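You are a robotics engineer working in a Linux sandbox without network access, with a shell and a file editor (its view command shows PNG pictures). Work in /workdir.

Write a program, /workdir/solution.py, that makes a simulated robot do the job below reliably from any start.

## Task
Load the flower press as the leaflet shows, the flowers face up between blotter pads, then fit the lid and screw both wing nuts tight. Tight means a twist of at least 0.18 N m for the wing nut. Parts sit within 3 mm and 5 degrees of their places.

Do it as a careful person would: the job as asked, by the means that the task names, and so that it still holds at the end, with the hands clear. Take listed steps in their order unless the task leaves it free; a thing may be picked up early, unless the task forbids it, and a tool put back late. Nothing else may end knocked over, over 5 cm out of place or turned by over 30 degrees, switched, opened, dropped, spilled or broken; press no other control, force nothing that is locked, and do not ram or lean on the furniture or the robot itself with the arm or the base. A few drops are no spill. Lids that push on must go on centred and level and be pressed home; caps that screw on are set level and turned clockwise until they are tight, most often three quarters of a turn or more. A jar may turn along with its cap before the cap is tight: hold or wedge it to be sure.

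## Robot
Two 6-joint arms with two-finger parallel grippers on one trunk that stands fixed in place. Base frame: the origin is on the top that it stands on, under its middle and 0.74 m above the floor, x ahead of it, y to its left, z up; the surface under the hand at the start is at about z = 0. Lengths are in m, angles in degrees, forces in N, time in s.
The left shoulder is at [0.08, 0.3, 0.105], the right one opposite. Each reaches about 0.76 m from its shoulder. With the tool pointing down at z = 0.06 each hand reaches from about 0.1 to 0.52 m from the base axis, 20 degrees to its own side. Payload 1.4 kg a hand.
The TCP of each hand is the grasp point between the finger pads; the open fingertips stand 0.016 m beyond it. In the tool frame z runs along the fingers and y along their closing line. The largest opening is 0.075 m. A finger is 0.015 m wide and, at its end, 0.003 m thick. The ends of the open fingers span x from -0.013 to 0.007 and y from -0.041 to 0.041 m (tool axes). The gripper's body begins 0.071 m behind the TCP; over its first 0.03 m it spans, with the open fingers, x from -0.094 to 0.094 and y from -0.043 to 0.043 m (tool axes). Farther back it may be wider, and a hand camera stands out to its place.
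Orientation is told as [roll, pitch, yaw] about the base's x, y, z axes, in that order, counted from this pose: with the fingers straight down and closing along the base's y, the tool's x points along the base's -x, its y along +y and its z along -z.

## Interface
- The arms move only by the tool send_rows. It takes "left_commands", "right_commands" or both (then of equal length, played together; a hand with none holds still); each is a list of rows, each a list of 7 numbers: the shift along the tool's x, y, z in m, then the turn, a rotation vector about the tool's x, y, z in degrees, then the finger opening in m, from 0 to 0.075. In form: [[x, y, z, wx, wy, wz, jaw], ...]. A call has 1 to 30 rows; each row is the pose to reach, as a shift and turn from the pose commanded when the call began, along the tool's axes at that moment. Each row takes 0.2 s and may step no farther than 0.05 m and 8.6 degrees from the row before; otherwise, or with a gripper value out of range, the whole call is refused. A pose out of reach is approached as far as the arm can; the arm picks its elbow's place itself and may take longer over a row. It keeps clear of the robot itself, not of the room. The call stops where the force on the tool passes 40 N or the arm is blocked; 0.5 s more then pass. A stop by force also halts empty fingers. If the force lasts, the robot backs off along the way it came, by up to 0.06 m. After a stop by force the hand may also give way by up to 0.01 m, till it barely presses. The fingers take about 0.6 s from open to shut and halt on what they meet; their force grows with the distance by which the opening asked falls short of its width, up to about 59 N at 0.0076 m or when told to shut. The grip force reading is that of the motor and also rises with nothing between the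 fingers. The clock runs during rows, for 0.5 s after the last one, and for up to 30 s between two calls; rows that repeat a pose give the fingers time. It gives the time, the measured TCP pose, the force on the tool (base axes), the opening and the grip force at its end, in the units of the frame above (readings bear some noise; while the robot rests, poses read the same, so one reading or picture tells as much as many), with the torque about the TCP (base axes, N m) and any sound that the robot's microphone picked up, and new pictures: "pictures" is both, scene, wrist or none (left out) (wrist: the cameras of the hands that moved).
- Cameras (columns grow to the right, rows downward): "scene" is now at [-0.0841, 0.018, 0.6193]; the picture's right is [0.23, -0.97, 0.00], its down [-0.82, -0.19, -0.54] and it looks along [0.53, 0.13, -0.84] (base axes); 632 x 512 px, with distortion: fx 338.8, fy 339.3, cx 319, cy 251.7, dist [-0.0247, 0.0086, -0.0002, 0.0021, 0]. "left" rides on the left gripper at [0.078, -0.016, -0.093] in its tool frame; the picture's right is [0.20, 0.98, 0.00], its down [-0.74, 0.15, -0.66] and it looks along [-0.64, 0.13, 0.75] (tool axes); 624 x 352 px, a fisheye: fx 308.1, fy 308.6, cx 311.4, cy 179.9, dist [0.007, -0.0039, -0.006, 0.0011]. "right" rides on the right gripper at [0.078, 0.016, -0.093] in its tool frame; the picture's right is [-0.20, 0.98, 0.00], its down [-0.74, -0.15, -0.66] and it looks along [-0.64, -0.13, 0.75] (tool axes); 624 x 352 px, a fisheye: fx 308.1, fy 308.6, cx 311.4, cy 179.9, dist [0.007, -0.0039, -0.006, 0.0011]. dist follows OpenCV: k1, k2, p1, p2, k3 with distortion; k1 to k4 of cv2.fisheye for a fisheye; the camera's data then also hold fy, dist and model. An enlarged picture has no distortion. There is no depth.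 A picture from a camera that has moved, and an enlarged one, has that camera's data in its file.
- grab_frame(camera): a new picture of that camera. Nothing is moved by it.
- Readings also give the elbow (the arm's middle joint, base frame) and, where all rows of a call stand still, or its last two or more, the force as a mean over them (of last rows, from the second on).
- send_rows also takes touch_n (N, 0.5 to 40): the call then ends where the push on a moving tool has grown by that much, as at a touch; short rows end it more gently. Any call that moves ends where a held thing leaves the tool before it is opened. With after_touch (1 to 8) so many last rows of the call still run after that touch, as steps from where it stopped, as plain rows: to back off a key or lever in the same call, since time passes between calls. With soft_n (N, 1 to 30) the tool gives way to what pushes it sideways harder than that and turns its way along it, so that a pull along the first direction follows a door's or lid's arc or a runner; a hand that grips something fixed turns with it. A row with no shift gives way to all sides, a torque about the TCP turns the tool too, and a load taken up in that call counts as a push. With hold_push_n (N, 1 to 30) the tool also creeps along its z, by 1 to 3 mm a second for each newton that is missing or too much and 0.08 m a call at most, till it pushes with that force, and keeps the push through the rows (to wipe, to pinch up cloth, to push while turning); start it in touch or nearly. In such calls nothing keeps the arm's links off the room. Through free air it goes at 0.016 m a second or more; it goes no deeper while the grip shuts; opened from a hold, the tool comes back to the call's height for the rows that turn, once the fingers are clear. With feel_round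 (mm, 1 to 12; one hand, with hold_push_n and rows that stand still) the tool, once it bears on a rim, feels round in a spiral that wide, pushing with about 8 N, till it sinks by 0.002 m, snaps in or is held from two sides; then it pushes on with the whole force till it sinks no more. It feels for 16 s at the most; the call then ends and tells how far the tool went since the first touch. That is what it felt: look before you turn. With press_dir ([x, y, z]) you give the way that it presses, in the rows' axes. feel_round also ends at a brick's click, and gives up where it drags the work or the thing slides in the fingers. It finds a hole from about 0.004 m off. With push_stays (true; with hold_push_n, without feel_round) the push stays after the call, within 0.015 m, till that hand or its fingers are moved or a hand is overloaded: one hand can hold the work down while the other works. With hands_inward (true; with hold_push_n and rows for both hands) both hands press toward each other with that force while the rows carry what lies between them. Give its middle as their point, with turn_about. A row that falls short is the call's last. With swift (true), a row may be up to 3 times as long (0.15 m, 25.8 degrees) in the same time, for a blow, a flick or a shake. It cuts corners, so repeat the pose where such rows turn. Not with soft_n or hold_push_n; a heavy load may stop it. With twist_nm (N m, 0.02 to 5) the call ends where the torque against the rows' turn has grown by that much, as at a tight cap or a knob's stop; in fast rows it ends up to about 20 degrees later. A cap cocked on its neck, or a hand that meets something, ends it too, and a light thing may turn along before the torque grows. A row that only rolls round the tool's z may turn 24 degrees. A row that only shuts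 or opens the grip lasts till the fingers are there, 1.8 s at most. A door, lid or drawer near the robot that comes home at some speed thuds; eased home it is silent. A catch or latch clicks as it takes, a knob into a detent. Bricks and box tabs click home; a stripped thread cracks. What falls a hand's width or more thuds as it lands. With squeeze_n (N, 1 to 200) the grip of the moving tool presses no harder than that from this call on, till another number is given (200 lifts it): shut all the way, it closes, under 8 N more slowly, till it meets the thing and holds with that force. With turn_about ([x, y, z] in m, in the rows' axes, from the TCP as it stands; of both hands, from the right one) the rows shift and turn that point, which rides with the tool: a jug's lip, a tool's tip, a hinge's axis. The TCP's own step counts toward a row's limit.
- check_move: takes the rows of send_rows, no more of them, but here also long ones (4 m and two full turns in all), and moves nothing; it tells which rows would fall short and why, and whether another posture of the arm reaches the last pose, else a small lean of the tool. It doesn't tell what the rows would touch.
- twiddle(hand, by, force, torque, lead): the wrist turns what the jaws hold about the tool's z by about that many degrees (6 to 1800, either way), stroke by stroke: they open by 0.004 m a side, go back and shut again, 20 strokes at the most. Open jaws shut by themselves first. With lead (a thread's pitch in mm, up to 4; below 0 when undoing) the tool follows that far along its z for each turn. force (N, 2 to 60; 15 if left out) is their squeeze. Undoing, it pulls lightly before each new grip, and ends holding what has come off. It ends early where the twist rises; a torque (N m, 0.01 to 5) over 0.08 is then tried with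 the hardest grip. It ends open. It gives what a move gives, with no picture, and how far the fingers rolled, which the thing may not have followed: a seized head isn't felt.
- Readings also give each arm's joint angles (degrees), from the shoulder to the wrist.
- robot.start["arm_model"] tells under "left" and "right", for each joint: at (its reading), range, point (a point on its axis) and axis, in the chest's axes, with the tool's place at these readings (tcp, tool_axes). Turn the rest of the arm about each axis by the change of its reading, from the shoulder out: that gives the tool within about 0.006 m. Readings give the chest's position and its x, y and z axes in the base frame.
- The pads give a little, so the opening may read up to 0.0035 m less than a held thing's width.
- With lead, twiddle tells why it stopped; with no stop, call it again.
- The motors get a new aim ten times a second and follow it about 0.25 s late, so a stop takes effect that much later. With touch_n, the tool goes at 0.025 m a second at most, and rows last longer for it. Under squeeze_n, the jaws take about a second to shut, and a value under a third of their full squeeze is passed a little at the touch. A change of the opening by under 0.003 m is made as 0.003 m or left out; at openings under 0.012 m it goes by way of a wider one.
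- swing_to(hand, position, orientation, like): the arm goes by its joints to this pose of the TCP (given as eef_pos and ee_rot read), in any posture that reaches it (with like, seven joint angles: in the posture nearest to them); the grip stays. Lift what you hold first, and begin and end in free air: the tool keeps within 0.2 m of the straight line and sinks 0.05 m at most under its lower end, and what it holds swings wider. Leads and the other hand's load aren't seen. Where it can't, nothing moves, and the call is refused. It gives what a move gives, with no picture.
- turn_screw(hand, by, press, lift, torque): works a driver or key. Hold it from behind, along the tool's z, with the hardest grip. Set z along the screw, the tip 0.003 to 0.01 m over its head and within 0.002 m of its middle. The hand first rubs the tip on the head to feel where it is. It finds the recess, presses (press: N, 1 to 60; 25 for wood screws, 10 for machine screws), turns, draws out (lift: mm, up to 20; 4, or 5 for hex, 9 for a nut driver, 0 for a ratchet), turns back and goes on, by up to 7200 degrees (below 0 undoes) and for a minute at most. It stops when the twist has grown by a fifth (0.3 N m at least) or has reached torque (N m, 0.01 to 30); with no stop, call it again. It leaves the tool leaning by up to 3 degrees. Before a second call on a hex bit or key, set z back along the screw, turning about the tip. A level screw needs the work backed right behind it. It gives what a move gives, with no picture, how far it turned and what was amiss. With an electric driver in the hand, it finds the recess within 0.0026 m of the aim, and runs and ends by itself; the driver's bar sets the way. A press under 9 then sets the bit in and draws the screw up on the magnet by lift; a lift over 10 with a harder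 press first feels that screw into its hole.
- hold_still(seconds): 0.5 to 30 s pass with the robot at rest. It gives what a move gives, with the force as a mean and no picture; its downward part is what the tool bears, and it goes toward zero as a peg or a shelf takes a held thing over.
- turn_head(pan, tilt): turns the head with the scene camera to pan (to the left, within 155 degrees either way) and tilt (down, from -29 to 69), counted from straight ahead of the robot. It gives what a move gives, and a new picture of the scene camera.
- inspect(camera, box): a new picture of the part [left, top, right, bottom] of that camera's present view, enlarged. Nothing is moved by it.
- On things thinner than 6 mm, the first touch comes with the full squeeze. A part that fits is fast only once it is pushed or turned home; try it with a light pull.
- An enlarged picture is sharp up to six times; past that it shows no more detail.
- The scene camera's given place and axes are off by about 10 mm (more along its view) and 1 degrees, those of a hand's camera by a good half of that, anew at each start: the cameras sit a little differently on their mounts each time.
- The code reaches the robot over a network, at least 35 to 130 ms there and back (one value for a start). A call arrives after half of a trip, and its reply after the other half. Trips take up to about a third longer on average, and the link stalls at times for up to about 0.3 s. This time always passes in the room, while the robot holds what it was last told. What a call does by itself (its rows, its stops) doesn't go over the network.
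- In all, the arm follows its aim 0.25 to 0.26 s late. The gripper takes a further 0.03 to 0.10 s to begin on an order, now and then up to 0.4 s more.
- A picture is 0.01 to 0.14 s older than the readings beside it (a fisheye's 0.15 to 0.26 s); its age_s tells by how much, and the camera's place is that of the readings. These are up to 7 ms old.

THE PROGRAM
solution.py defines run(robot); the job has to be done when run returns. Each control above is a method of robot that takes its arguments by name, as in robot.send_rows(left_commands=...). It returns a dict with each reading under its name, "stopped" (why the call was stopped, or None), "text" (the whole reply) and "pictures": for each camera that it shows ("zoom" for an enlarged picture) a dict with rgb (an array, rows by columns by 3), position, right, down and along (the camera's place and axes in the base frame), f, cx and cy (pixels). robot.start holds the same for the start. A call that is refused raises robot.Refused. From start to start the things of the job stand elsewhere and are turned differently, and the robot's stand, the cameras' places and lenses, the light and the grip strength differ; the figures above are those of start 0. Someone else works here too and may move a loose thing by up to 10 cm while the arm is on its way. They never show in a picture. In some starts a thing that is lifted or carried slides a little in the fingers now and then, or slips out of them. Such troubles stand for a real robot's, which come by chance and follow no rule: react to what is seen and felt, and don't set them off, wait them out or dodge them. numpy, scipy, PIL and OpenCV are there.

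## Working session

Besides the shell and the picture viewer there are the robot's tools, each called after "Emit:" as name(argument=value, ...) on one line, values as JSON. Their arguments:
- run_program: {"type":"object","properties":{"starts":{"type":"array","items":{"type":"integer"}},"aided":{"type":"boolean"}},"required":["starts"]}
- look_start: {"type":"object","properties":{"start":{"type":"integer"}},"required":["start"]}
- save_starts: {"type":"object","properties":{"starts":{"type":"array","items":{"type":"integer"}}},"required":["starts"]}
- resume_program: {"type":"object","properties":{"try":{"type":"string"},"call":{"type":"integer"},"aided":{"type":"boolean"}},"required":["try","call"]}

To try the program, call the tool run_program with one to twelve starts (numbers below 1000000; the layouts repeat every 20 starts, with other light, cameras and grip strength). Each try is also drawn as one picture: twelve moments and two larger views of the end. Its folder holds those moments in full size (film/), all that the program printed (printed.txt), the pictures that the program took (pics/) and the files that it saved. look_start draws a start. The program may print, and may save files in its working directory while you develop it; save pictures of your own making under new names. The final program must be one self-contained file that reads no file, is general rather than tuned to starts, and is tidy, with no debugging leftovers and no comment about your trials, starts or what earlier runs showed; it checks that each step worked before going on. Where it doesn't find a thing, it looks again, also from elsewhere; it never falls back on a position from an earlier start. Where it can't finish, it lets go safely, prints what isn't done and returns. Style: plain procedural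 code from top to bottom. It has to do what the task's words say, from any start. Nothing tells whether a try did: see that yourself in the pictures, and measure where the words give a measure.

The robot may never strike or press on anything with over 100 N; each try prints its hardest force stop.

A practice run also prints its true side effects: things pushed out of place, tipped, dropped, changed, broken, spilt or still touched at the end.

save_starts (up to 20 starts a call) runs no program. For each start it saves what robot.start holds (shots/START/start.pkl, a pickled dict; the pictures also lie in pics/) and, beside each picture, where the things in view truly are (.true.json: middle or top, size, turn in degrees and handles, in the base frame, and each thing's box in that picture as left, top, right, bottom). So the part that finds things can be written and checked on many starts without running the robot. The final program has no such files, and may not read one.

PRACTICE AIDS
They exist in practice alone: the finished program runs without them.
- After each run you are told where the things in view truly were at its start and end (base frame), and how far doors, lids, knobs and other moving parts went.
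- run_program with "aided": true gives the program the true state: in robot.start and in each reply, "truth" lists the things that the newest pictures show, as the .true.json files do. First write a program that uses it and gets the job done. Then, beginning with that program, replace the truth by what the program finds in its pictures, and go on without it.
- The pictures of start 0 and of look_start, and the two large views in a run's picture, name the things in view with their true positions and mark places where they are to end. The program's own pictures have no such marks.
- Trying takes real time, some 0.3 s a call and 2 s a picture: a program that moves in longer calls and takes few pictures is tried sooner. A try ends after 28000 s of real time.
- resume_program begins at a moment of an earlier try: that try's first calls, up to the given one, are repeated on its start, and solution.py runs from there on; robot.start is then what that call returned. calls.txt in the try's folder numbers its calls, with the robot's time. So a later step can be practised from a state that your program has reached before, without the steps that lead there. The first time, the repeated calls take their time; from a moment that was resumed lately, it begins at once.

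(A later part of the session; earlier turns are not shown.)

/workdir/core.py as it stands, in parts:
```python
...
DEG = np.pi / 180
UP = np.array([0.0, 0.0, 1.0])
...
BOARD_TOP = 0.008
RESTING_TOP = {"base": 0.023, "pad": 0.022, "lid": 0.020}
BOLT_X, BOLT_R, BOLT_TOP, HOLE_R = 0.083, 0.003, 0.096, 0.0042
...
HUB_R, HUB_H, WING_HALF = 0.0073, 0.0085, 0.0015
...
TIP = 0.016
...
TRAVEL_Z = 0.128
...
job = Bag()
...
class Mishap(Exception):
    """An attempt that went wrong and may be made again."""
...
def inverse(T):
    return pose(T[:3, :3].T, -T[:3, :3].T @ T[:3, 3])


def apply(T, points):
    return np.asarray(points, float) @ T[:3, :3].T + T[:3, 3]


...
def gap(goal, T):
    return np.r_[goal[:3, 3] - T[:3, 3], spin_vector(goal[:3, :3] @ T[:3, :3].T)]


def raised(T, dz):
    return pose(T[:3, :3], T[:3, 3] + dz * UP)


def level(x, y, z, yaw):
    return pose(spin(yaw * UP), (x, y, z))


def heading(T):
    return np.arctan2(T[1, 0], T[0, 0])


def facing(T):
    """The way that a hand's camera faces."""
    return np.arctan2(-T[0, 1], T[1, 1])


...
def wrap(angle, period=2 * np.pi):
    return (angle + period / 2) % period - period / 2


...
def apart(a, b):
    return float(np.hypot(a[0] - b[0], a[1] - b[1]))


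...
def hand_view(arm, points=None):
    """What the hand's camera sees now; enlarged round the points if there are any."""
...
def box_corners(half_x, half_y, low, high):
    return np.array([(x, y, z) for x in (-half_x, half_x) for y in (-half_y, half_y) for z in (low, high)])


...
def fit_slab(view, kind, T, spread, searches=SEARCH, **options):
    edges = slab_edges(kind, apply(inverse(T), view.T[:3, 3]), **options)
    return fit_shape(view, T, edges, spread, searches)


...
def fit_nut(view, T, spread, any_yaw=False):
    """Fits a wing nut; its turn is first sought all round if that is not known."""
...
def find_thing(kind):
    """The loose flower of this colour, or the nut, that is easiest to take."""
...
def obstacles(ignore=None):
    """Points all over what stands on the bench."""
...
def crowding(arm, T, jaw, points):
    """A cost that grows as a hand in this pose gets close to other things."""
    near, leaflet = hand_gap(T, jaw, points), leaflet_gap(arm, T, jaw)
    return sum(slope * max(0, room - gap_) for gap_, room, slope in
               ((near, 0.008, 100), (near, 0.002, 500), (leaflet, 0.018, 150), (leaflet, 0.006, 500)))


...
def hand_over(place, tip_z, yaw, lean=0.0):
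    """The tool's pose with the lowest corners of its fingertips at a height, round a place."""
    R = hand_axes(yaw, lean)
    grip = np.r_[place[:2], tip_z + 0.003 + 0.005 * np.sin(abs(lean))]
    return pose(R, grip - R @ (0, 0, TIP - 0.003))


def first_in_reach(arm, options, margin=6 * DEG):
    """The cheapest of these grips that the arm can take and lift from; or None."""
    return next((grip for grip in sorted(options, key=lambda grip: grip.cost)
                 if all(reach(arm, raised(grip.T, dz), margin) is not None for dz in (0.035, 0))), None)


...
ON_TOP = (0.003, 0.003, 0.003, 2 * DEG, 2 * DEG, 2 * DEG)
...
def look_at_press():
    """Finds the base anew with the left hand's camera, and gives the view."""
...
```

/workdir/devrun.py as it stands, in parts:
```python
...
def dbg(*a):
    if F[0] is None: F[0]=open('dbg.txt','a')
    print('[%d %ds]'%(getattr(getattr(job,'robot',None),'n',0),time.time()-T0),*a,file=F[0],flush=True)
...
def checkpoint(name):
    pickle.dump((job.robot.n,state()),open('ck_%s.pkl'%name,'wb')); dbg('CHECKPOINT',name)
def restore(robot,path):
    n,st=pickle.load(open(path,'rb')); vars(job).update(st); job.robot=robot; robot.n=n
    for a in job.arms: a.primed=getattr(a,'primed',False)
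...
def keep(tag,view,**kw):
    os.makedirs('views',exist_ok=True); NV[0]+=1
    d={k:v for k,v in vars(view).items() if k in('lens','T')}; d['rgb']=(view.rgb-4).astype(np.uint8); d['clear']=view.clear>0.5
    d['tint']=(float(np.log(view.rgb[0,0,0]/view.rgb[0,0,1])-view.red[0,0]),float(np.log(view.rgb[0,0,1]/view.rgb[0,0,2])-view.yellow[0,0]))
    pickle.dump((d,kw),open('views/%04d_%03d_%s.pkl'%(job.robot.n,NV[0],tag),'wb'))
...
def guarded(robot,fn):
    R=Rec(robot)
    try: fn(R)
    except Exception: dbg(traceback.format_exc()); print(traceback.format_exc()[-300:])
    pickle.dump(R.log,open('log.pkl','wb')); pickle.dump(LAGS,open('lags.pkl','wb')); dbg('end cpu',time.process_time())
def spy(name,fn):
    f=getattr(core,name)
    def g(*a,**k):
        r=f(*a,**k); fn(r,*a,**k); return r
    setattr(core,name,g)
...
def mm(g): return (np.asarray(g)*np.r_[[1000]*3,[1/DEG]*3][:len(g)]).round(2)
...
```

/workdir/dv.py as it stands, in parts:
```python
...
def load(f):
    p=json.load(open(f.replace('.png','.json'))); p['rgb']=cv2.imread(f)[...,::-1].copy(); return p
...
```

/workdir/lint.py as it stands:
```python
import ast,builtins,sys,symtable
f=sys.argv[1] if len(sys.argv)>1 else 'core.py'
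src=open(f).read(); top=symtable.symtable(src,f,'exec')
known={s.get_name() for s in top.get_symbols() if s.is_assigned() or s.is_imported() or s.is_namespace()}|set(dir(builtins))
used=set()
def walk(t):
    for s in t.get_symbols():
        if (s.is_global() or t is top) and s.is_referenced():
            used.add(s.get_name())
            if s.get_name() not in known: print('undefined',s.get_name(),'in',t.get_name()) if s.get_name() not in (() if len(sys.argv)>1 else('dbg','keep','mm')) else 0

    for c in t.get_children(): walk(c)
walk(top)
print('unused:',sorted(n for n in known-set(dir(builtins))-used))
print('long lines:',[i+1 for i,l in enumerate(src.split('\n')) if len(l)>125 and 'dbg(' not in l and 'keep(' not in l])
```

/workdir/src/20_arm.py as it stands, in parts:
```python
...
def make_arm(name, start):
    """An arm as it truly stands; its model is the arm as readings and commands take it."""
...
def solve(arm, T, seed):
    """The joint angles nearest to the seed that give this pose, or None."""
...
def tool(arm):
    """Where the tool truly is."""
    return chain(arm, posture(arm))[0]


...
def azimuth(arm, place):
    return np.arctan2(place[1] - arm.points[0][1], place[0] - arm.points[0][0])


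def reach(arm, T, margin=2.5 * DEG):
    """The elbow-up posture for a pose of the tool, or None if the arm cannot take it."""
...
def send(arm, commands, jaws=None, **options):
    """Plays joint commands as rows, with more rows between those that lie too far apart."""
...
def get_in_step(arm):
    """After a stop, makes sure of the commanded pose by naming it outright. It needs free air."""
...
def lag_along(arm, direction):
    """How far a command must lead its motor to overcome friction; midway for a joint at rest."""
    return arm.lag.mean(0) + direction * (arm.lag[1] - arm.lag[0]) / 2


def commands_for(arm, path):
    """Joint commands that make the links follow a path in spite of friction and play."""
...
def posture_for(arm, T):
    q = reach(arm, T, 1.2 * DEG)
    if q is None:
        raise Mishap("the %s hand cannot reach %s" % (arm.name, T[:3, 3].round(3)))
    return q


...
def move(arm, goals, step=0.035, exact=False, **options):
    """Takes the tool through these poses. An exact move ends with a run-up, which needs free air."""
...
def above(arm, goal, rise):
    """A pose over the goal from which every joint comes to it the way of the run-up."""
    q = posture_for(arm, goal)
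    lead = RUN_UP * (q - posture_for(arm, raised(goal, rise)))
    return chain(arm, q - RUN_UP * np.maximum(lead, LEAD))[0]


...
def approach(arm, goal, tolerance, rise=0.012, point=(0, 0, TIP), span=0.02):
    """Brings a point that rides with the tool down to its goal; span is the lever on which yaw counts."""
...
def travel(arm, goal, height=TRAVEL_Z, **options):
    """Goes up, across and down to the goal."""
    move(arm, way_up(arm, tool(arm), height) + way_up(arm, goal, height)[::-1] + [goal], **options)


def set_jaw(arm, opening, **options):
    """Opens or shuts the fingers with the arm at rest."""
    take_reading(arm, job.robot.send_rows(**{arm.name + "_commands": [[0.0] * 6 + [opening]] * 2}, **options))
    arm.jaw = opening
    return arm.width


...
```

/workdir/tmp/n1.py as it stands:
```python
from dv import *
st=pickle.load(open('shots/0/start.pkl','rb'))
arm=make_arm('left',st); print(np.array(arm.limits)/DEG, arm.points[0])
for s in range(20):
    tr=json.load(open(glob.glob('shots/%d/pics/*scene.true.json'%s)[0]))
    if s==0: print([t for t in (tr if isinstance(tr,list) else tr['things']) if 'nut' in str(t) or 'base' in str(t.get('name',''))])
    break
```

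```bash
cd /workdir && echo $PYTHONPATH; which python3 python; sed -i '1i import sys; sys.path.insert(0,"/workdir")' tmp/n1.py; python3 tmp/n1.py
```

```text
/bin/python3
/bin/python
[[-148.  173.]
 [ -88.  118.]
 [   2.  175.]
 [ -88.   88.]
 [   2.  178.]
 [-118.  118.]] [0.06   0.2999 0.064 ]
[{'name': 'press base', 'centre': [0.327, 0.12, 0.052], 'size': [0.21, 0.08, 0.088], 'yaw': -90.0, 'tilt': 0, 'foot_top_z': [0.008, 0.096], 'box': [263, 198, 364, 255]}, {'name': 'wing nut', 'centre': [0.219, 0.153, 0.017], 'size': [0.034, 0.015, 0.018], 'yaw': -133.0, 'tilt': 0, 'foot_top_z': [0.008, 0.026], 'box': [280, 260, 290, 274]}]
```

```bash
cd /workdir && cat > tmp/n1.py <<'E'
from dv import *
st=pickle.load(open('shots/0/start.pkl','rb'))
arm=make_arm('left',st)
def window(b,tip,lean,margin):
    way=azimuth(arm,b); ok=[t for t in range(-130,131,5) if reach(arm,hand_over(b,tip,way+t*DEG,lean*DEG),margin*DEG) is not None]
    runs=[]; 
    for t in ok:
        if runs and runs[-1][1]==t-5: runs[-1][1]=t
        else: runs.append([t,t])
    return runs
for s in range(20):
    tr=json.load(open('shots/%d/pics/000_scene.true.json'%s)); tr=tr if isinstance(tr,list) else tr['things']
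    b=[t for t in tr if t['name']=='press base'][0]; nuts=[t for t in tr if t['name']=='wing nut']
    P=level(*b['centre'],b['yaw']*DEG); bolts=sorted([apply(P,(k*BOLT_X,0,0)) for k in(-1,1)],key=lambda p:apart(p,arm.points[0]))
    print(s,[round(apart(p,arm.points[0]),3) for p in bolts],[round(apart(n['centre'],arm.points[0]),2) for n in nuts],'far',[window(bolts[1],0.101,l,3) for l in(0,7,14,20)],'near',[window(bolts[0],0.101,l,3) for l in(0,14)])
E
python3 tmp/n1.py
```

```text
0 [0.284, 0.375] [0.22] far [[[-120, 120]], [[-115, 115]], [[-105, 105]], [[-95, 95]]] near [[[-120, 120]], [[-110, 110]]]
1 [0.284, 0.375] [0.2] far [[[-120, 120]], [[-115, 115]], [[-105, 105]], [[-95, 95]]] near [[[-120, 120]], [[-110, 110]]]
2 [0.271, 0.341] [0.17] far [[[-120, 120]], [[-115, 115]], [[-110, 110]], [[-105, 105]]] near [[[-120, 120]], [[-110, 110]]]
3 [0.284, 0.375] [0.2] far [[[-120, 120]], [[-115, 115]], [[-105, 105]], [[-95, 95]]] near [[[-120, 120]], [[-110, 110]]]
4 [0.284, 0.375] [0.2] far [[[-120, 120]], [[-115, 115]], [[-105, 105]], [[-95, 95]]] near [[[-120, 120]], [[-110, 110]]]
5 [0.284, 0.375] [0.21] far [[[-120, 120]], [[-115, 115]], [[-105, 105]], [[-95, 95]]] near [[[-120, 120]], [[-110, 110]]]
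6 [0.295, 0.415] [0.22] far [[[-120, -85], [85, 120]], [[-95, 95]], [[-85, 85]], [[-85, 85]]] near [[[-120, 120]], [[-110, 110]]]
7 [0.299, 0.392] [0.2] far [[[-120, -50], [50, 120]], [[-115, 115]], [[-100, 100]], [[-90, 90]]] near [[[-120, 120]], [[-110, 110]]]
8 [0.284, 0.375] [0.2] far [[[-120, 120]], [[-115, 115]], [[-105, 105]], [[-95, 95]]] near [[[-120, 120]], [[-110, 110]]]
9 [0.284, 0.375] [0.2] far [[[-120, 120]], [[-115, 115]], [[-105, 105]], [[-95, 95]]] near [[[-120, 120]], [[-110, 110]]]
10 [0.284, 0.375] [0.2] far [[[-120, 120]], [[-115, 115]], [[-105, 105]], [[-95, 95]]] near [[[-120, 120]], [[-110, 110]]]
11 [0.284, 0.375] [0.2] far [[[-120, 120]], [[-115, 115]], [[-105, 105]], [[-95, 95]]] near [[[-120, 120]], [[-110, 110]]]
12 [0.284, 0.375] [0.2] far [[[-120, 120]], [[-115, 115]], [[-105, 105]], [[-95, 95]]] near [[[-120, 120]], [[-110, 110]]]
13 [0.284, 0.375] [0.2] far [[[-120, 120]], [[-115, 115]], [[-105, 105]], [[-95, 95]]] near [[[-120, 120]], [[-110, 110]]]
14 [0.284, 0.375] [0.2] far [[[-120, 120]], [[-115, 115]], [[-105, 105]], [[-95, 95]]] near [[[-120, 120]], [[-110, 110]]]
15 [0.284, 0.375] [0.19] far [[[-120, 120]], [[-115, 115]], [[-105, 105]], [[-95, 95]]] near [[[-120, 120]], [[-110, 110]]]
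16 [0.317, 0.356] [0.22] far [[[-120, 120]], [[-115, 115]], [[-110, 110]], [[-100, 100]]] near [[[-120, 120]], [[-110, 110]]]
17 [0.284, 0.375] [0.2] far [[[-120, 120]], [[-115, 115]], [[-105, 105]], [[-95, 95]]] near [[[-120, 120]], [[-110, 110]]]
18 [0.331, 0.412] [0.24] far [[[-120, -80], [80, 120]], [[-100, 100]], [[-90, 90]], [[-85, 85]]] near [[[-120, 120]], [[-110, 110]]]
19 [0.284, 0.375] [0.2] far [[[-120, 120]], [[-115, 115]], [[-105, 105]], [[-95, 95]]] near [[[-120, 120]], [[-110, 110]]]
```

```bash
cd /workdir && cat > src/80_nuts.py <<'E'


# ---------------------------------------------------------------- wing nuts

NUT_LEAN = 12 * DEG
NUT_JAW = 0.046
NUT_TIP = 0.0015
STANDING = (0.006, 0.006, 0.0003, 1 * DEG, 1 * DEG, 15 * DEG)
NUT_HELD = (0.002, 0.002, 0.001, 4 * DEG, 4 * DEG, 4 * DEG)
THREADED = (0.003, 0.003, 0.003, 2 * DEG, 2 * DEG, 15 * DEG)


def see_nut(arm, T, spread, any_yaw=False):
    view = hand_view(arm, box_corners(0.03, 0.03, -0.008, 0.025) + T[:3, 3])
    fit = fit_nut(view, T, spread, any_yaw)
    keep("nut", view, T0=T, T=fit.T)
    dbg("nut %.2f %.2f" % (fit.cover, fit.snug), mm(gap(fit.T, T)), mm(fit.T[:3, 3]), "yaw %.0f" % (heading(fit.T) / DEG))
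    return fit


def nut_grip(arm, nut, T):
    points, way, options = obstacles(nut), azimuth(arm, T[:3, 3]), []
    for turn in wrap(heading(T) - way, np.pi) + np.array([-np.pi, 0, np.pi]):
        for lean in NUT_LEAN + np.array([0, -4, -8, -12, 4]) * DEG:
            grip = hand_over(T[:3, 3], T[2, 3] + NUT_TIP, way + turn, lean)
            options.append(Bag(T=grip, arm=arm, cost=0.1 * abs(turn) + 3 * abs(lean - NUT_LEAN) + crowding(arm, grip, NUT_JAW, points)))
    return first_in_reach(arm, options, 4 * DEG)


def take_nut(arm, nut):
    T = level(*nut.p[:2], BOARD_TOP, azimuth(arm, nut.p))
    for looks in range(4):
        grip = nut_grip(arm, nut, T)
        if grip is None:
            raise Mishap("the nut lies out of reach")
        if looks == 3 or looks and np.linalg.norm(gap(grip.T, tool(arm))[3:]) < 12 * DEG:
            break
        travel(arm, above(arm, grip.T, 0.03), TRAVEL_Z if apart(tool(arm)[:3, 3], nut.p) > 0.04 else 0, exact=True, jaw=NUT_JAW)
        fit = see_nut(arm, T, STANDING, not looks)
        if fit.cover < 0.8 or fit.snug < 0.6:
            raise Mishap("the nut is no longer where it was")
        T = fit.T
    approach(arm, grip.T, 0.0008, 0.014)
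    width = set_jaw(arm, 0.0, squeeze_n=30)
    dbg("width", width, arm.reply[arm.name + "_grasp_force"])
    if abs(width - 2 * HUB_R + 0.001) > 0.003:
        raise Mishap("the nut was not gripped")
    hold = inverse(tool(arm)) @ T
    hold[1, 3] = 0
    return hold


def on_bolt(hold, place, yaw):
    """The tool's pose, facing along yaw, that holds the nut level at a place."""
    upright = level(*place, 0) @ inverse(hold)
    return level(*place, yaw - facing(upright)) @ inverse(hold)
E
./build.sh; cat build.sh
cat > solution.py <<'E'
import sys; sys.path.insert(0,'/workdir')
from devrun import *
W=[]
def rec(r,arm,*a,**k):
    W.append((job.robot.n,solve(arm.model,arm.command,arm.motor),arm.motor.copy(),arm.reply['left_contact_force'],arm.reply['left_wrist_torque'],r))
spy('send',rec)
def tr():
    for t in job.robot.truth or []:
        if t['name'] in('wing nut','press lid','press base'): dbg('     T',{k:v for k,v in t.items() if k not in('box','size')})
def fr(tag):
    a=job.left; dbg(tag,'F',a.reply['left_contact_force'],'M',a.reply['left_wrist_torque'],'w',a.width,'lag',((solve(a.model,a.command,a.motor)-a.motor)/DEG).round(1),'yaw %.1f'%(facing(tool(a))/DEG),mm(apply(tool(a),(0,0,TIP))))
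def stroke(arm,hold,place,y0,y1,dz,step=7,**o):
    n=int(abs(y1-y0)/(step*DEG))+1
    path=[posture_for(arm,on_bolt(hold,place+dz*s*UP,y0+(y1-y0)*s)) for s in np.arange(1,n+1)/n]
    c,m,d=commands_for(arm,path)
    return core.send(arm,c+[c[-1]]*2+[m+lag_along(arm,0)],**o)
def run_down(side):
    arm=job.left
    look_at_press(); tr()
    nut=find_thing('nut'); dbg('nut',nut)
    hold=take_nut(arm,nut); job.things=[t for t in job.things if t is not nut]; job.wanted['nut']-=1
    move(arm,[raised(tool(arm),0.02)],0.008)
    fit=see_nut(arm,tool(arm)@hold,NUT_HELD); tr()
    place=apply(job.press,(side*BOLT_X,0,BOLT_TOP-RESTING_TOP['base'])); way=azimuth(arm,place); y0,y1=way+90*DEG,way-90*DEG
    travel(arm,above(arm,on_bolt(hold,place+0.003*UP,y0),0.011),0.135,exact=True)
    fit=see_nut(arm,tool(arm)@hold,NUT_HELD); tr()
    v=hand_view(arm,apply(job.press,box_corners(.11,.04,.04,.08))); f=fit_slab(v,'lid',level(*job.press[:2,3],job.top,heading(job.press)),ON_TOP); keep('lidview',v,T=f.T); dbg('lid %.2f'%f.share,f.count,mm(gap(f.T,level(*job.press[:2,3],job.top,heading(job.press)))))
    approach(arm,on_bolt(hold,place+0.003*UP,y0),0.0005,0.009,hold[:3,3]); fr('hover')
    see_nut(arm,tool(arm)@hold,NUT_HELD); tr()
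    move(arm,[raised(tool(arm),-0.008)],0.002); fr('down')
    see_nut(arm,tool(arm)@hold,NUT_HELD); tr()
    z=(tool(arm)@hold)[2,3]
    for k in range(26):
        P=tool(arm)@hold
        ok=stroke(arm,hold,np.r_[P[:2,3],P[2,3]-0.001],facing(tool(arm)),y1,-0.001,twist_nm=0.08); fr('turned %d'%k)
        P=tool(arm)@hold
        if k<2 or not ok: see_nut(arm,P,NUT_HELD); tr()
        set_jaw(arm,NUT_JAW)
        if not ok: break
        stroke(arm,hold,P[:3,3],facing(tool(arm)),y0,0); fr('back')
        fit=see_nut(arm,level(*P[:3,3],heading(P)),THREADED); tr()
        if fit.cover<0.6: break
        dbg('   tool-nut',mm(gap(fit.T,tool(arm)@hold)))
        set_jaw(arm,0.0,squeeze_n=20); fr('shut')
    move(arm,[raised(tool(arm),0.025)],0.008); get_in_step(arm)
    job.nuts_on.append(side)
def main(R):
    restore(R,'/workdir/runs/016_start0/ck_lid.pkl')
    try:
        run_down(-1); checkpoint('nut1')
        run_down(1); checkpoint('nut2')
        look_at_press(); tr()
    finally: pickle.dump(W,open('w.pkl','wb'))
def run(robot): guarded(robot,main)
E
python3 lint.py | head
```

```text
#!/bin/bash
cd /workdir && cat src/*.py | python3 -c "import sys; print(sys.stdin.read().rstrip())" > core.py && python3 -c "import core"
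unused: ['NUT_HELD', 'THREADED', 'add_slab', 'calibrate', 'first_survey', 'on_bolt', 'set_up', 'take_nut', 'take_stock']
long lines: [1235, 1786, 1798]
```

Emit:
resume_program(try="016_start0", call=377, aided=true)

```text
start 0: the program ran to its end; ended at 1388 s after 126 calls; force stops 0; side effects: press lid is still touched; picture: runs/017_start0/film.png
truly, at the start (base frame, m): press base middle [0.327, 0.12, 0.052], turned -90.0 degrees; blotter pad middle [0.191, 0.36, 0.019], turned -90.0 degrees; yellow chrysanthemum head middle [0.218, -0.026, 0.013], turned 138.0 degrees; yellow chrysanthemum head middle [0.493, -0.238, 0.008], turned -89.0 degrees; yellow chrysanthemum head middle [0.149, 0.006, 0.011], turned -134.0 degrees; blotter pad middle [0.275, 0.36, 0.019], turned -90.0 degrees; purple aster head middle [0.377, -0.24, 0.009], turned 158.0 degrees; purple aster head middle [0.335, -0.025, 0.013], turned -74.0 degrees; purple aster head middle [0.478, -0.151, 0.013], turned -167.0 degrees; blotter pad middle [0.359, 0.36, 0.019], turned -90.0 degrees; pink daisy head middle [0.385, -0.174, 0.013], turned -83.0 degrees; pink daisy head middle [0.322, -0.117, 0.013], turned 149.0 degrees; pink daisy head middle [0.418, -0.074, 0.013], turned 89.0 degrees; blotter pad middle [0.443, 0.36, 0.019], turned -90.0 degrees; press lid middle [0.439, 0.12, 0.014], turned -90.0 degrees; wing nut middle [0.219, 0.153, 0.017], turned -133.0 degrees
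truly, at the end (base frame, m): press base middle [0.305, 0.123, 0.052], turned -91.0 degrees; blotter pad middle [0.305, 0.123, 0.072], turned 89.0 degrees; blotter pad middle [0.305, 0.123, 0.057], turned -91.0 degrees; purple aster head middle [0.301, 0.08, 0.049], turned -90.0 degrees; blotter pad middle [0.305, 0.123, 0.042], turned -92.0 degrees; pink daisy head middle [0.302, 0.091, 0.064], turned 83.0 degrees; blotter pad middle [0.304, 0.123, 0.027], turned -91.0 degrees; press lid middle [0.305, 0.123, 0.081], turned -91.0 degrees; wing nut middle [0.307, 0.206, 0.094], turned -129.0 degrees; wing nut middle [0.217, 0.07, 0.017], turned -70.0 degrees; yellow t-shirt middle [0.279, -0.373, 0.032], its own corners (two of the hem, then the upper outer ends) [[0.275, -0.294, 0.001], [0.283, -0.366, 0.001], [0.181, -0.422, 0.001], [0.356, -0.318, 0.001]], the middle of its top edge [0.257, -0.457, 0.005], 20% lying open; press board middle [0.317, 0.12, 0.008], turned -90.0 degrees; press leaflet middle [0.592, 0.12, 0.133], turned -90.0 degrees
ob.wanted['nut']-=1
  File "/workdir/core.py", line 1803, in take_nut
    approach(arm, grip.T, 0.0008, 0.014)
    ~~~~~~~~^^^^^^^^^^^^^^^^^^^^^^^^^^^^
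  File "/workdir/core.py", line 432, in approach
    raise Mishap("the hand has landed on something")
core.Mishap: the hand has landed on something
```

```bash
cd /workdir; cut -c1-210 runs/017_start0/dbg.txt | grep -v "press base" | head -120
```

```text
[379 2434s] press 1.00 58 [-0.44 -0.25  0.32 -0.05 -0.01 -0.02]
[379 2434s]      T {'name': 'press lid', 'centre': [0.327, 0.12, 0.08], 'yaw': -90.0, 'tilt': 0, 'foot_top_z': [0.074, 0.086]}
[379 2434s]      T {'name': 'wing nut', 'centre': [0.219, 0.153, 0.017], 'yaw': -133.0, 'tilt': 0, 'foot_top_z': [0.008, 0.026]}
[380 2435s] nut namespace(kind='nut', p=array([0.22 , 0.152, 0.015]), score=0.7450440526008606)
[382 2439s] nut 0.99 1.00 [ 0.16  1.92  0.07  0.27 -0.11 89.36] [220.16 153.92   8.07] yaw 47
[384 2443s] nut 0.96 1.00 [ 0.62 -0.31  0.03 -0.09 -0.17 -0.18] [220.78 153.61   8.1 ] yaw 47
[385 2446s]    glide [0.5  2.39 5.13 7.69 0.78 0.68] [ 0.04 -0.19  1.24  0.01  0.22 -0.15]
[386 2448s] width 0.0141 29.0
[388 2451s] nut 0.96 1.00 [ 0.12  0.7  -0.1  -0.24  0.26  1.2 ] [219.55 155.25  28.52] yaw 48
[388 2451s]      T {'name': 'press lid', 'centre': [0.327, 0.12, 0.08], 'yaw': -90.0, 'tilt': 0, 'foot_top_z': [0.074, 0.086]}
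[388 2451s]      T {'name': 'wing nut', 'centre': [0.216, 0.155, 0.038], 'yaw': -133.0, 'tilt': 1, 'foot_top_z': [0.029, 0.047]}
[390 2457s] nut 0.95 1.00 [-0.27  0.66 -0.07 -0.42  0.71  1.64] [329.17 207.66 111.5 ] yaw 71
[390 2457s]      T {'name': 'press lid', 'centre': [0.327, 0.12, 0.08], 'yaw': -90.0, 'tilt': 0, 'foot_top_z': [0.074, 0.086]}
[390 2457s]      T {'name': 'wing nut', 'centre': [0.327, 0.208, 0.121], 'yaw': -110.0, 'tilt': 2, 'foot_top_z': [0.111, 0.13]}
[391 2458s] lid 0.82 79 [ 0.09 -0.13 -0.11 -0.27 -0.23 -0.01]
[392 2461s]    glide [1.2  0.4  2.27 2.34 0.6  1.63] [ 0.48 -0.58 -0.83 -0.01  0.06  0.  ]
[393 2463s]    glide [0.08 0.1  0.07 0.19 0.   0.11] [-0.44 -0.09 -0.54 -0.07  0.18  0.02]
[394 2465s]    glide [0.   0.   0.08 0.   0.   0.  ] [-0.43 -0.09 -0.54 -0.07  0.18  0.02]
[395 2467s]    glide [0.   0.   0.08 0.   0.   0.  ] [-0.41 -0.1  -0.54 -0.07  0.19  0.02]
[396 2468s]    glide [0.   0.   0.07 0.   0.   0.  ] [-0.32 -0.13 -0.44 -0.07  0.19  0.02]
[396 2468s] hover F [0.8, 0.1, -0.3] M [0.0, -0.02, 0.02] w 0.0141 lag [ 0.  -0.3 -0.3  0.1  0.3 -0. ] yaw 70.0 [330.2  203.44 101.01]
[397 2469s] nut 0.95 1.00 [-0.26  0.57  0.02 -1.1   0.29  0.72] [329.7  203.31  99.46] yaw 71
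[397 2469s]      T {'name': 'press lid', 'centre': [0.327, 0.12, 0.08], 'yaw': -90.0, 'tilt': 0, 'foot_top_z': [0.074, 0.086]}
[397 2469s]      T {'name': 'wing nut', 'centre': [0.327, 0.203, 0.108], 'yaw': -110.0, 'tilt': 1, 'foot_top_z': [0.099, 0.118]}
[398 2474s] down F [2.3, -1.4, 3.0] M [0.04, 0.09, -0.01] w 0.0141 lag [ 0.  -0.2 -0.2 -0.2  0.3  0. ] yaw 70.0 [330.07 203.52  94.42]
[399 2476s] nut 0.97 1.00 [-0.41  0.44 -0.02 -0.23  1.33  2.3 ] [329.43 203.27  92.83] yaw 72
[399 2476s]      T {'name': 'press lid', 'centre': [0.326, 0.121, 0.08], 'yaw': -90.0, 'tilt': 0, 'foot_top_z': [0.074, 0.086]}
[399 2476s]      T {'name': 'wing nut', 'centre': [0.327, 0.203, 0.102], 'yaw': -108.0, 'tilt': 0, 'foot_top_z': [0.093, 0.111]}
[400 2503s] turned 0 F [-1.0, 0.8, -1.5] M [0.08, -0.01, 0.0] w 0.0141 lag [ 0.2  0.2 -0.6  0.4  0.1  0.2] yaw -110.0 [330.79 203.5   93.95]
[401 2505s] nut 0.98 1.00 [-0.03 -0.4   0.04 -0.21  1.31  2.31] [331.03 203.8   92.43] yaw -108
[401 2505s]      T {'name': 'press lid', 'centre': [0.326, 0.121, 0.08], 'yaw': -90.0, 'tilt': 0, 'foot_top_z': [0.074, 0.086]}
[401 2505s]      T {'name': 'wing nut', 'centre': [0.327, 0.203, 0.101], 'yaw': 73.0, 'tilt': 0, 'foot_top_z': [0.093, 0.11]}
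[403 2511s] back F [-1.1, 0.1, -1.6] M [-0.03, -0.02, -0.03] w 0.046 lag [ 0.2 -0.4 -0.8  0.3  0.2  0.5] yaw 69.6 [328.44 206.44  91.33]
[404 2512s] nut 0.98 1.00 [-2.19 -2.99  0.83 -0.5   0.22  3.19] [328.87 201.21  93.21] yaw -107
[404 2512s]      T {'name': 'press lid', 'centre': [0.326, 0.121, 0.08], 'yaw': -90.0, 'tilt': 0, 'foot_top_z': [0.074, 0.086]}
[404 2512s]      T {'name': 'wing nut', 'centre': [0.327, 0.203, 0.101], 'yaw': 73.0, 'tilt': 0, 'foot_top_z': [0.093, 0.11]}
[404 2512s]    tool-nut [   0.7    -4.54    3.45   -1.5    -0.34 -176.41]
[405 2516s] shut F [0.1, -0.7, 0.5] M [0.05, -0.02, 0.02] w 0.0141 lag [ 0.3 -0.3 -0.9  0.5  0.3  0.6] yaw 69.7 [329.28 206.69  91.54]
[406 2542s] turned 1 F [1.9, -1.9, 1.1] M [0.0, 0.11, 0.03] w 0.0133 lag [ 0.2  0.1 -0.4  0.3  1.2  0.2] yaw -110.1 [328.2  203.22  91.03]
[407 2544s] nut 0.70 0.50 [-0.19 -0.14  0.11  2.59  0.52  4.13] [328.27 203.76  89.56] yaw -106
[407 2544s]      T {'name': 'press lid', 'centre': [0.325, 0.122, 0.08], 'yaw': -90.0, 'tilt': 0, 'foot_top_z': [0.074, 0.086]}
[407 2544s]      T {'name': 'wing nut', 'centre': [0.325, 0.204, 0.101], 'yaw': -90.0, 'tilt': 0, 'foot_top_z': [0.092, 0.11]}
[409 2550s] back F [-0.2, 0.3, -0.9] M [0.02, -0.01, -0.07] w 0.0464 lag [ 0.1 -0.5 -0.7  0.   0.2  0.5] yaw 69.5 [325.3  205.96  88.7 ]
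[410 2551s] nut 0.96 1.00 [-1.35 -2.18  2.88 -0.84 -0.03 18.71] [327.1  201.72  92.34] yaw -92
[410 2551s]      T {'name': 'press lid', 'centre': [0.325, 0.122, 0.08], 'yaw': -90.0, 'tilt': 0, 'foot_top_z': [0.074, 0.086]}
[410 2551s]      T {'name': 'wing nut', 'centre': [0.325, 0.204, 0.101], 'yaw': -90.0, 'tilt': 0, 'foot_top_z': [0.092, 0.11]}
[410 2551s]    tool-nut [   2.08   -3.56    5.21   -1.33   -0.89 -160.89]
[411 2555s] shut F [1.6, -1.3, -0.4] M [0.0, -0.02, -0.02] w 0.0133 lag [ 0.1 -0.5 -0.7  0.4  0.2  0.5] yaw 69.5 [326.71 205.52  88.63]
[412 2582s] turned 2 F [-0.3, -0.3, -0.1] M [0.07, 0.06, 0.01] w 0.0133 lag [ 0.   0.1 -0.4 -0.   1.  -0.1] yaw -109.9 [324.77 202.6   88.26]
[414 2600s] back F [0.4, -0.2, -0.4] M [0.01, 0.0, -0.03] w 0.0464 lag [ 0.2 -0.2 -0.7  0.3  0.4  0.5] yaw 69.6 [322.65 204.8   87.03]
[415 2601s] nut 0.95 1.00 [-0.84 -0.74  4.92 -0.76  0.04 18.36] [324.17 202.54  91.6 ] yaw -92
[415 2601s]      T {'name': 'press lid', 'centre': [0.325, 0.123, 0.081], 'yaw': -89.0, 'tilt': 0, 'foot_top_z': [0.074, 0.087]}
[415 2601s]      T {'name': 'wing nut', 'centre': [0.322, 0.204, 0.1], 'yaw': 90.0, 'tilt': 0, 'foot_top_z': [0.092, 0.109]}
[415 2601s]    tool-nut [   1.79   -1.56    6.14   -0.82   -1.19 -161.18]
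[416 2609s] shut F [-1.2, 1.3, 0.8] M [-0.03, -0.06, 0.02] w 0.0137 lag [ 0.2 -0.2 -0.6  0.3  0.4  0.5] yaw 69.6 [323.2  204.61  87.24]
[417 2665s] turned 3 F [-0.3, 0.0, 0.6] M [0.02, 0.03, 0.01] w 0.0137 lag [ 0.2  0.1 -0.3  0.1  0.3  0.3] yaw -110.2 [323.2  204.04  86.92]
[419 2688s] back F [-0.5, 0.2, -0.3] M [-0.04, -0.03, -0.07] w 0.0456 lag [ 0.1 -0.1 -0.5 -0.1  0.9  0.7] yaw 69.3 [319.62 204.63  87.11]
[420 2690s] nut 0.95 0.98 [ 2.33 -2.07  5.86 -0.76 -0.1  17.21] [325.78 202.67  91.21] yaw -93
[420 2690s]      T {'name': 'press lid', 'centre': [0.326, 0.122, 0.081], 'yaw': -89.0, 'tilt': 0, 'foot_top_z': [0.074, 0.087]}
[420 2690s]      T {'name': 'wing nut', 'centre': [0.323, 0.204, 0.1], 'yaw': -91.0, 'tilt': 0, 'foot_top_z': [0.091, 0.109]}
[420 2690s]    tool-nut [   6.44   -1.26    5.66   -0.89   -1.84 -162.27]
[421 2699s] shut F [0.0, -1.0, -0.5] M [-0.08, -0.02, -0.04] w 0.0137 lag [-0.1 -0.  -0.6  0.4  0.8  0.5] yaw 69.5 [321.45 204.32  87.07]
[423 2762s] turned 4 F [1.0, 0.0, 1.4] M [0.11, 0.04, 0.08] w 0.0137 lag [ 0.2 -0.1 -0.2 -0.  -0.3  0.1] yaw -110.0 [321.3  205.51  86.53]
[425 2784s] back F [1.3, -0.2, 0.1] M [-0.07, -0.01, 0.02] w 0.0456 lag [ 0.2  0.1 -0.7  0.   1.1  0.8] yaw 69.3 [317.56 206.02  86.83]
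[426 2786s] nut 0.95 0.94 [ 2.38 -3.03  5.72 -0.45 -0.56 17.68] [323.93 203.19  90.69] yaw -92
[426 2786s]      T {'name': 'press lid', 'centre': [0.325, 0.122, 0.081], 'yaw': -88.0, 'tilt': 1, 'foot_top_z': [0.074, 0.087]}
[426 2786s]      T {'name': 'wing nut', 'centre': [0.322, 0.205, 0.099], 'yaw': 90.0, 'tilt': 0, 'foot_top_z': [0.091, 0.108]}
[426 2786s]    tool-nut [   6.65   -2.12    5.42   -0.12   -1.69 -161.63]
[427 2795s] shut F [-0.3, -0.2, 0.7] M [-0.09, -0.01, -0.06] w 0.0137 lag [ 0.1 -0.  -0.5  0.3  1.   0.6] yaw 69.4 [319.64 205.63  87.07]
[428 2846s] turned 5 F [0.8, 1.1, 1.0] M [0.05, 0.03, 0.04] w 0.0137 lag [ 0.2  0.1 -0.4  0.2  0.1  0. ] yaw -109.9 [320.29 205.5   86.6 ]
[430 2871s] back F [0.7, -1.2, 1.2] M [-0.05, 0.02, -0.01] w 0.0456 lag [-0.   0.  -0.6 -0.2  1.   0.3] yaw 69.5 [315.8  205.33  86.91]
[431 2873s] nut 0.96 0.97 [ 0.9  -2.85  5.45 -0.44 -0.5  16.76] [321.45 203.35  90.48] yaw -93
[431 2873s]      T {'name': 'press lid', 'centre': [0.324, 0.123, 0.081], 'yaw': -88.0, 'tilt': 1, 'foot_top_z': [0.074, 0.087]}
[431 2873s]      T {'name': 'wing nut', 'centre': [0.319, 0.205, 0.099], 'yaw': -91.0, 'tilt': 0, 'foot_top_z': [0.09, 0.108]}
[431 2873s]    tool-nut [   5.92   -1.27    5.13   -0.34   -1.53 -162.62]
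[432 2887s] shut F [-0.3, 0.1, 0.1] M [0.01, -0.05, 0.0] w 0.0137 lag [ 0.   0.1 -0.7  0.5  1.   0.4] yaw 69.6 [318.35 204.68  86.87]
[434 2948s] turned 6 F [0.9, 1.3, 0.3] M [0.11, 0.12, 0.04] w 0.0137 lag [ 0.2  0.1 -0.4  0.2 -0.5  0. ] yaw -109.9 [319.35 206.09  86.46]
[436 2971s] back F [-0.8, 0.7, -0.1] M [-0.07, 0.02, -0.08] w 0.0456 lag [-0.   0.1 -0.7 -0.1  1.3  0.6] yaw 69.3 [315.75 204.84  86.9 ]
[437 2972s] nut 0.96 0.97 [-0.16 -3.73  5.53 -0.25 -1.17 17.77] [319.46 203.07  90.44] yaw -92
[437 2972s]      T {'name': 'press lid', 'centre': [0.322, 0.124, 0.081], 'yaw': -87.0, 'tilt': 1, 'foot_top_z': [0.074, 0.087]}
[437 2972s]      T {'name': 'wing nut', 'centre': [0.316, 0.206, 0.098], 'yaw': 91.0, 'tilt': 0, 'foot_top_z': [0.09, 0.107]}
[437 2972s]    tool-nut [   3.98   -1.05    5.09    1.01   -1.74 -161.4 ]
[438 2981s] shut F [-0.9, 0.0, -0.4] M [-0.04, -0.03, -0.05] w 0.0137 lag [ 0.   0.1 -0.7  0.2  1.2  0.5] yaw 69.4 [316.17 205.18  86.95]
[440 3030s] turned 7 F [2.3, 0.7, 1.0] M [0.07, 0.01, 0.05] w 0.0137 lag [ 0.1  0.  -0.3  0.2 -0.6  0.2] yaw -110.3 [316.63 206.36  86.55]
[442 3053s] back F [-0.4, -0.2, -0.1] M [-0.05, -0.07, -0.04] w 0.0456 lag [ 0.2  0.1 -0.8  0.1  0.9  0.8] yaw 69.3 [312.87 207.49  86.62]
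[443 3055s] nut 0.95 0.91 [-1.15 -3.43  4.95  0.24 -0.48 20.19] [315.75 203.65  89.93] yaw -90
[443 3055s]      T {'name': 'press lid', 'centre': [0.321, 0.125, 0.081], 'yaw': -86.0, 'tilt': 1, 'foot_top_z': [0.074, 0.088]}
[443 3055s]      T {'name': 'wing nut', 'centre': [0.314, 0.206, 0.098], 'yaw': -88.0, 'tilt': 0, 'foot_top_z': [0.089, 0.107]}
[443 3055s]    tool-nut [   3.15   -3.13    4.88   -0.16   -0.44 -159.37]
[444 3066s] shut F [0.0, 0.1, -0.1] M [-0.09, 0.01, -0.02] w 0.0137 lag [ 0.1  0.1 -0.6  0.4  0.9  0.7] yaw 69.4 [314.68 206.88  87.06]
[446 3122s] turned 8 F [0.4, 0.0, 0.4] M [0.09, 0.06, 0.07] w 0.0137 lag [ 0.2  0.  -0.4  0.2 -0.1  0.2] yaw -110.5 [314.47 205.25  86.37]
[448 3144s] back F [0.4, 0.1, 1.1] M [-0.03, 0.02, 0.0] w 0.0456 lag [ 0.   0.1 -0.6 -0.2  1.   0.6] yaw 69.3 [309.78 205.55  87.09]
[449 3145s] nut 0.95 0.94 [ 4.01 -2.99  5.27 -0.49 -0.71 17.43] [318.75 202.96  90.08] yaw -93
[449 3145s]      T {'name': 'press lid', 'centre': [0.323, 0.124, 0.081], 'yaw': -87.0, 'tilt': 1, 'foot_top_z': [0.074, 0.088]}
[449 3145s]      T {'name': 'wing nut', 'centre': [0.317, 0.205, 0.097], 'yaw': 90.0, 'tilt': 0, 'foot_top_z': [0.089, 0.106]}
[449 3145s]    tool-nut [   9.24   -1.88    4.55   -0.03   -1.59 -162.34]
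[450 3157s] shut F [0.0, -0.3, -0.4] M [0.05, -0.05, -0.07] w 0.0137 lag [ 0.   0.1 -0.7  0.6  1.   0.6] yaw 69.4 [313.15 204.39  86.77]
[451 3202s] turned 9 F [-0.4, 0.7, -0.5] M [0.08, -0.08, 0.01] w 0.0137 lag [ 0.4  0.2 -0.4  0.4 -1.  -0.2] yaw -109.5 [315.78 207.93  86.65]
[453 3221s] back F [0.7, 0.5, 1.0] M [-0.05, 0.0, -0.1] w 0.0456 lag [-0.   0.1 -0.7 -0.   1.1  0.6] yaw 69.2 [311.98 207.29  86.71]
[454 3222s] nut 0.94 0.92 [-0.28 -6.22  4.48  0.24 -0.83 21.16] [315.77 202.44  89.57] yaw -88
[454 3222s]      T {'name': 'press lid', 'centre': [0.321, 0.125, 0.081], 'yaw': -85.0, 'tilt': 1, 'foot_top_z': [0.073, 0.088]}
[454 3222s]      T {'name': 'wing nut', 'centre': [0.313, 0.206, 0.097], 'yaw': -87.0, 'tilt': 0, 'foot_top_z': [0.088, 0.106]}
[454 3222s]    tool-nut [   4.06   -4.14    4.42    0.44   -0.75 -157.52]
[455 3235s] shut F [0.2, 0.1, -0.2] M [-0.12, -0.04, -0.08] w 0.0133 lag [-0.1  0.  -0.6  0.6  1.2  0.6] yaw 69.3 [314.3  206.52  86.96]
[457 3289s] turned 10 F [1.9, -0.1, 0.7] M [0.09, 0.07, 0.1] w 0.0133 lag [ 0.2 -0.1 -0.2  0.   0.3 -0. ] yaw -109.9 [314.17 205.61  86.58]
[459 3310s] back F [1.0, -0.6, 1.1] M [-0.03, 0.02, -0.05] w 0.0464 lag [ 0.  -0.1 -0.5 -0.2  0.9  0.4] yaw 69.5 [310.49 205.97  86.99]
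[460 3311s] nut 0.94 0.92 [ 3.3  -4.21  4.38  0.25 -0.41 18.44] [317.71 202.1   89.39] yaw -92
[460 3311s]      T {'name': 'press lid', 'centre': [0.323, 0.123, 0.081], 'yaw': -86.0, 'tilt': 1, 'foot_top_z': [0.074, 0.088]}
[460 3311s]      T {'name': 'wing nut', 'centre': [0.316, 0.206, 0.096], 'yaw': 90.0, 'tilt': 0, 'foot_top_z': [0.088, 0.105]}
[460 3311s]    tool-nut [   7.5    -3.16    3.96   -0.42   -0.43 -161.  ]
[461 3325s] shut F [0.3, 0.7, 0.0] M [-0.04, -0.04, -0.04] w 0.0137 lag [ 0.1 -0.1 -0.4  0.3  0.9  0.4] yaw 69.6 [312.77 205.33  87.04]
[462 3373s] turned 11 F [0.5, 0.7, 0.3] M [0.07, 0.03, 0.06] w 0.0137 lag [ 0.2  0.2 -0.6  0.5 -0.8 -0.3] yaw -109.5 [312.97 208.26  86.56]
[464 3395s] back F [-0.5, 0.8, 0.2] M [-0.03, 0.0, -0.07] w 0.0464 lag [ 0.   0.1 -0.7 -0.   0.8  0.5] yaw 69.4 [309.77 208.84  86.82]
[465 3397s] nut 0.93 0.91 [ 0.33 -5.75  3.87  0.37 -0.46 21.93] [313.55 203.23  88.86] yaw -88
[465 3397s]      T {'name': 'press lid', 'centre': [0.32, 0.126, 0.081], 'yaw': -85.0, 'tilt': 1, 'foot_top_z': [0.074, 0.088]}
[465 3397s]      T {'name': 'wing nut', 'centre': [0.311, 0.207, 0.096], 'yaw': -87.0, 'tilt': 0, 'foot_top_z': [0.087, 0.105]}
[465 3397s]    tool-nut [   4.05   -4.9     3.61    0.14   -0.19 -156.95]
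[466 3407s] shut F [-1.6, -0.1, 0.1] M [-0.04, -0.07, -0.05] w 0.0133 lag [ 0.1  0.2 -0.7  0.5  0.8  0.5] yaw 69.5 [311.08 208.41  87.18]
[468 3452s] turned 12 F [1.4, -0.8, 0.0] M [0.07, 0.03, 0.02] w 0.0133 lag [ 0.1  0.2 -0.6  0.4  0.4 -0.2] yaw -109.9 [309.97 206.3   86.54]
[470 3472s] back F [-0.1, -0.1, -0.5] M [-0.07, -0.03, -0.08] w 0.0464 lag [ 0.   0.  -0.7  0.   1.   0.6] yaw 69.3 [306.1  206.26  86.59]
```

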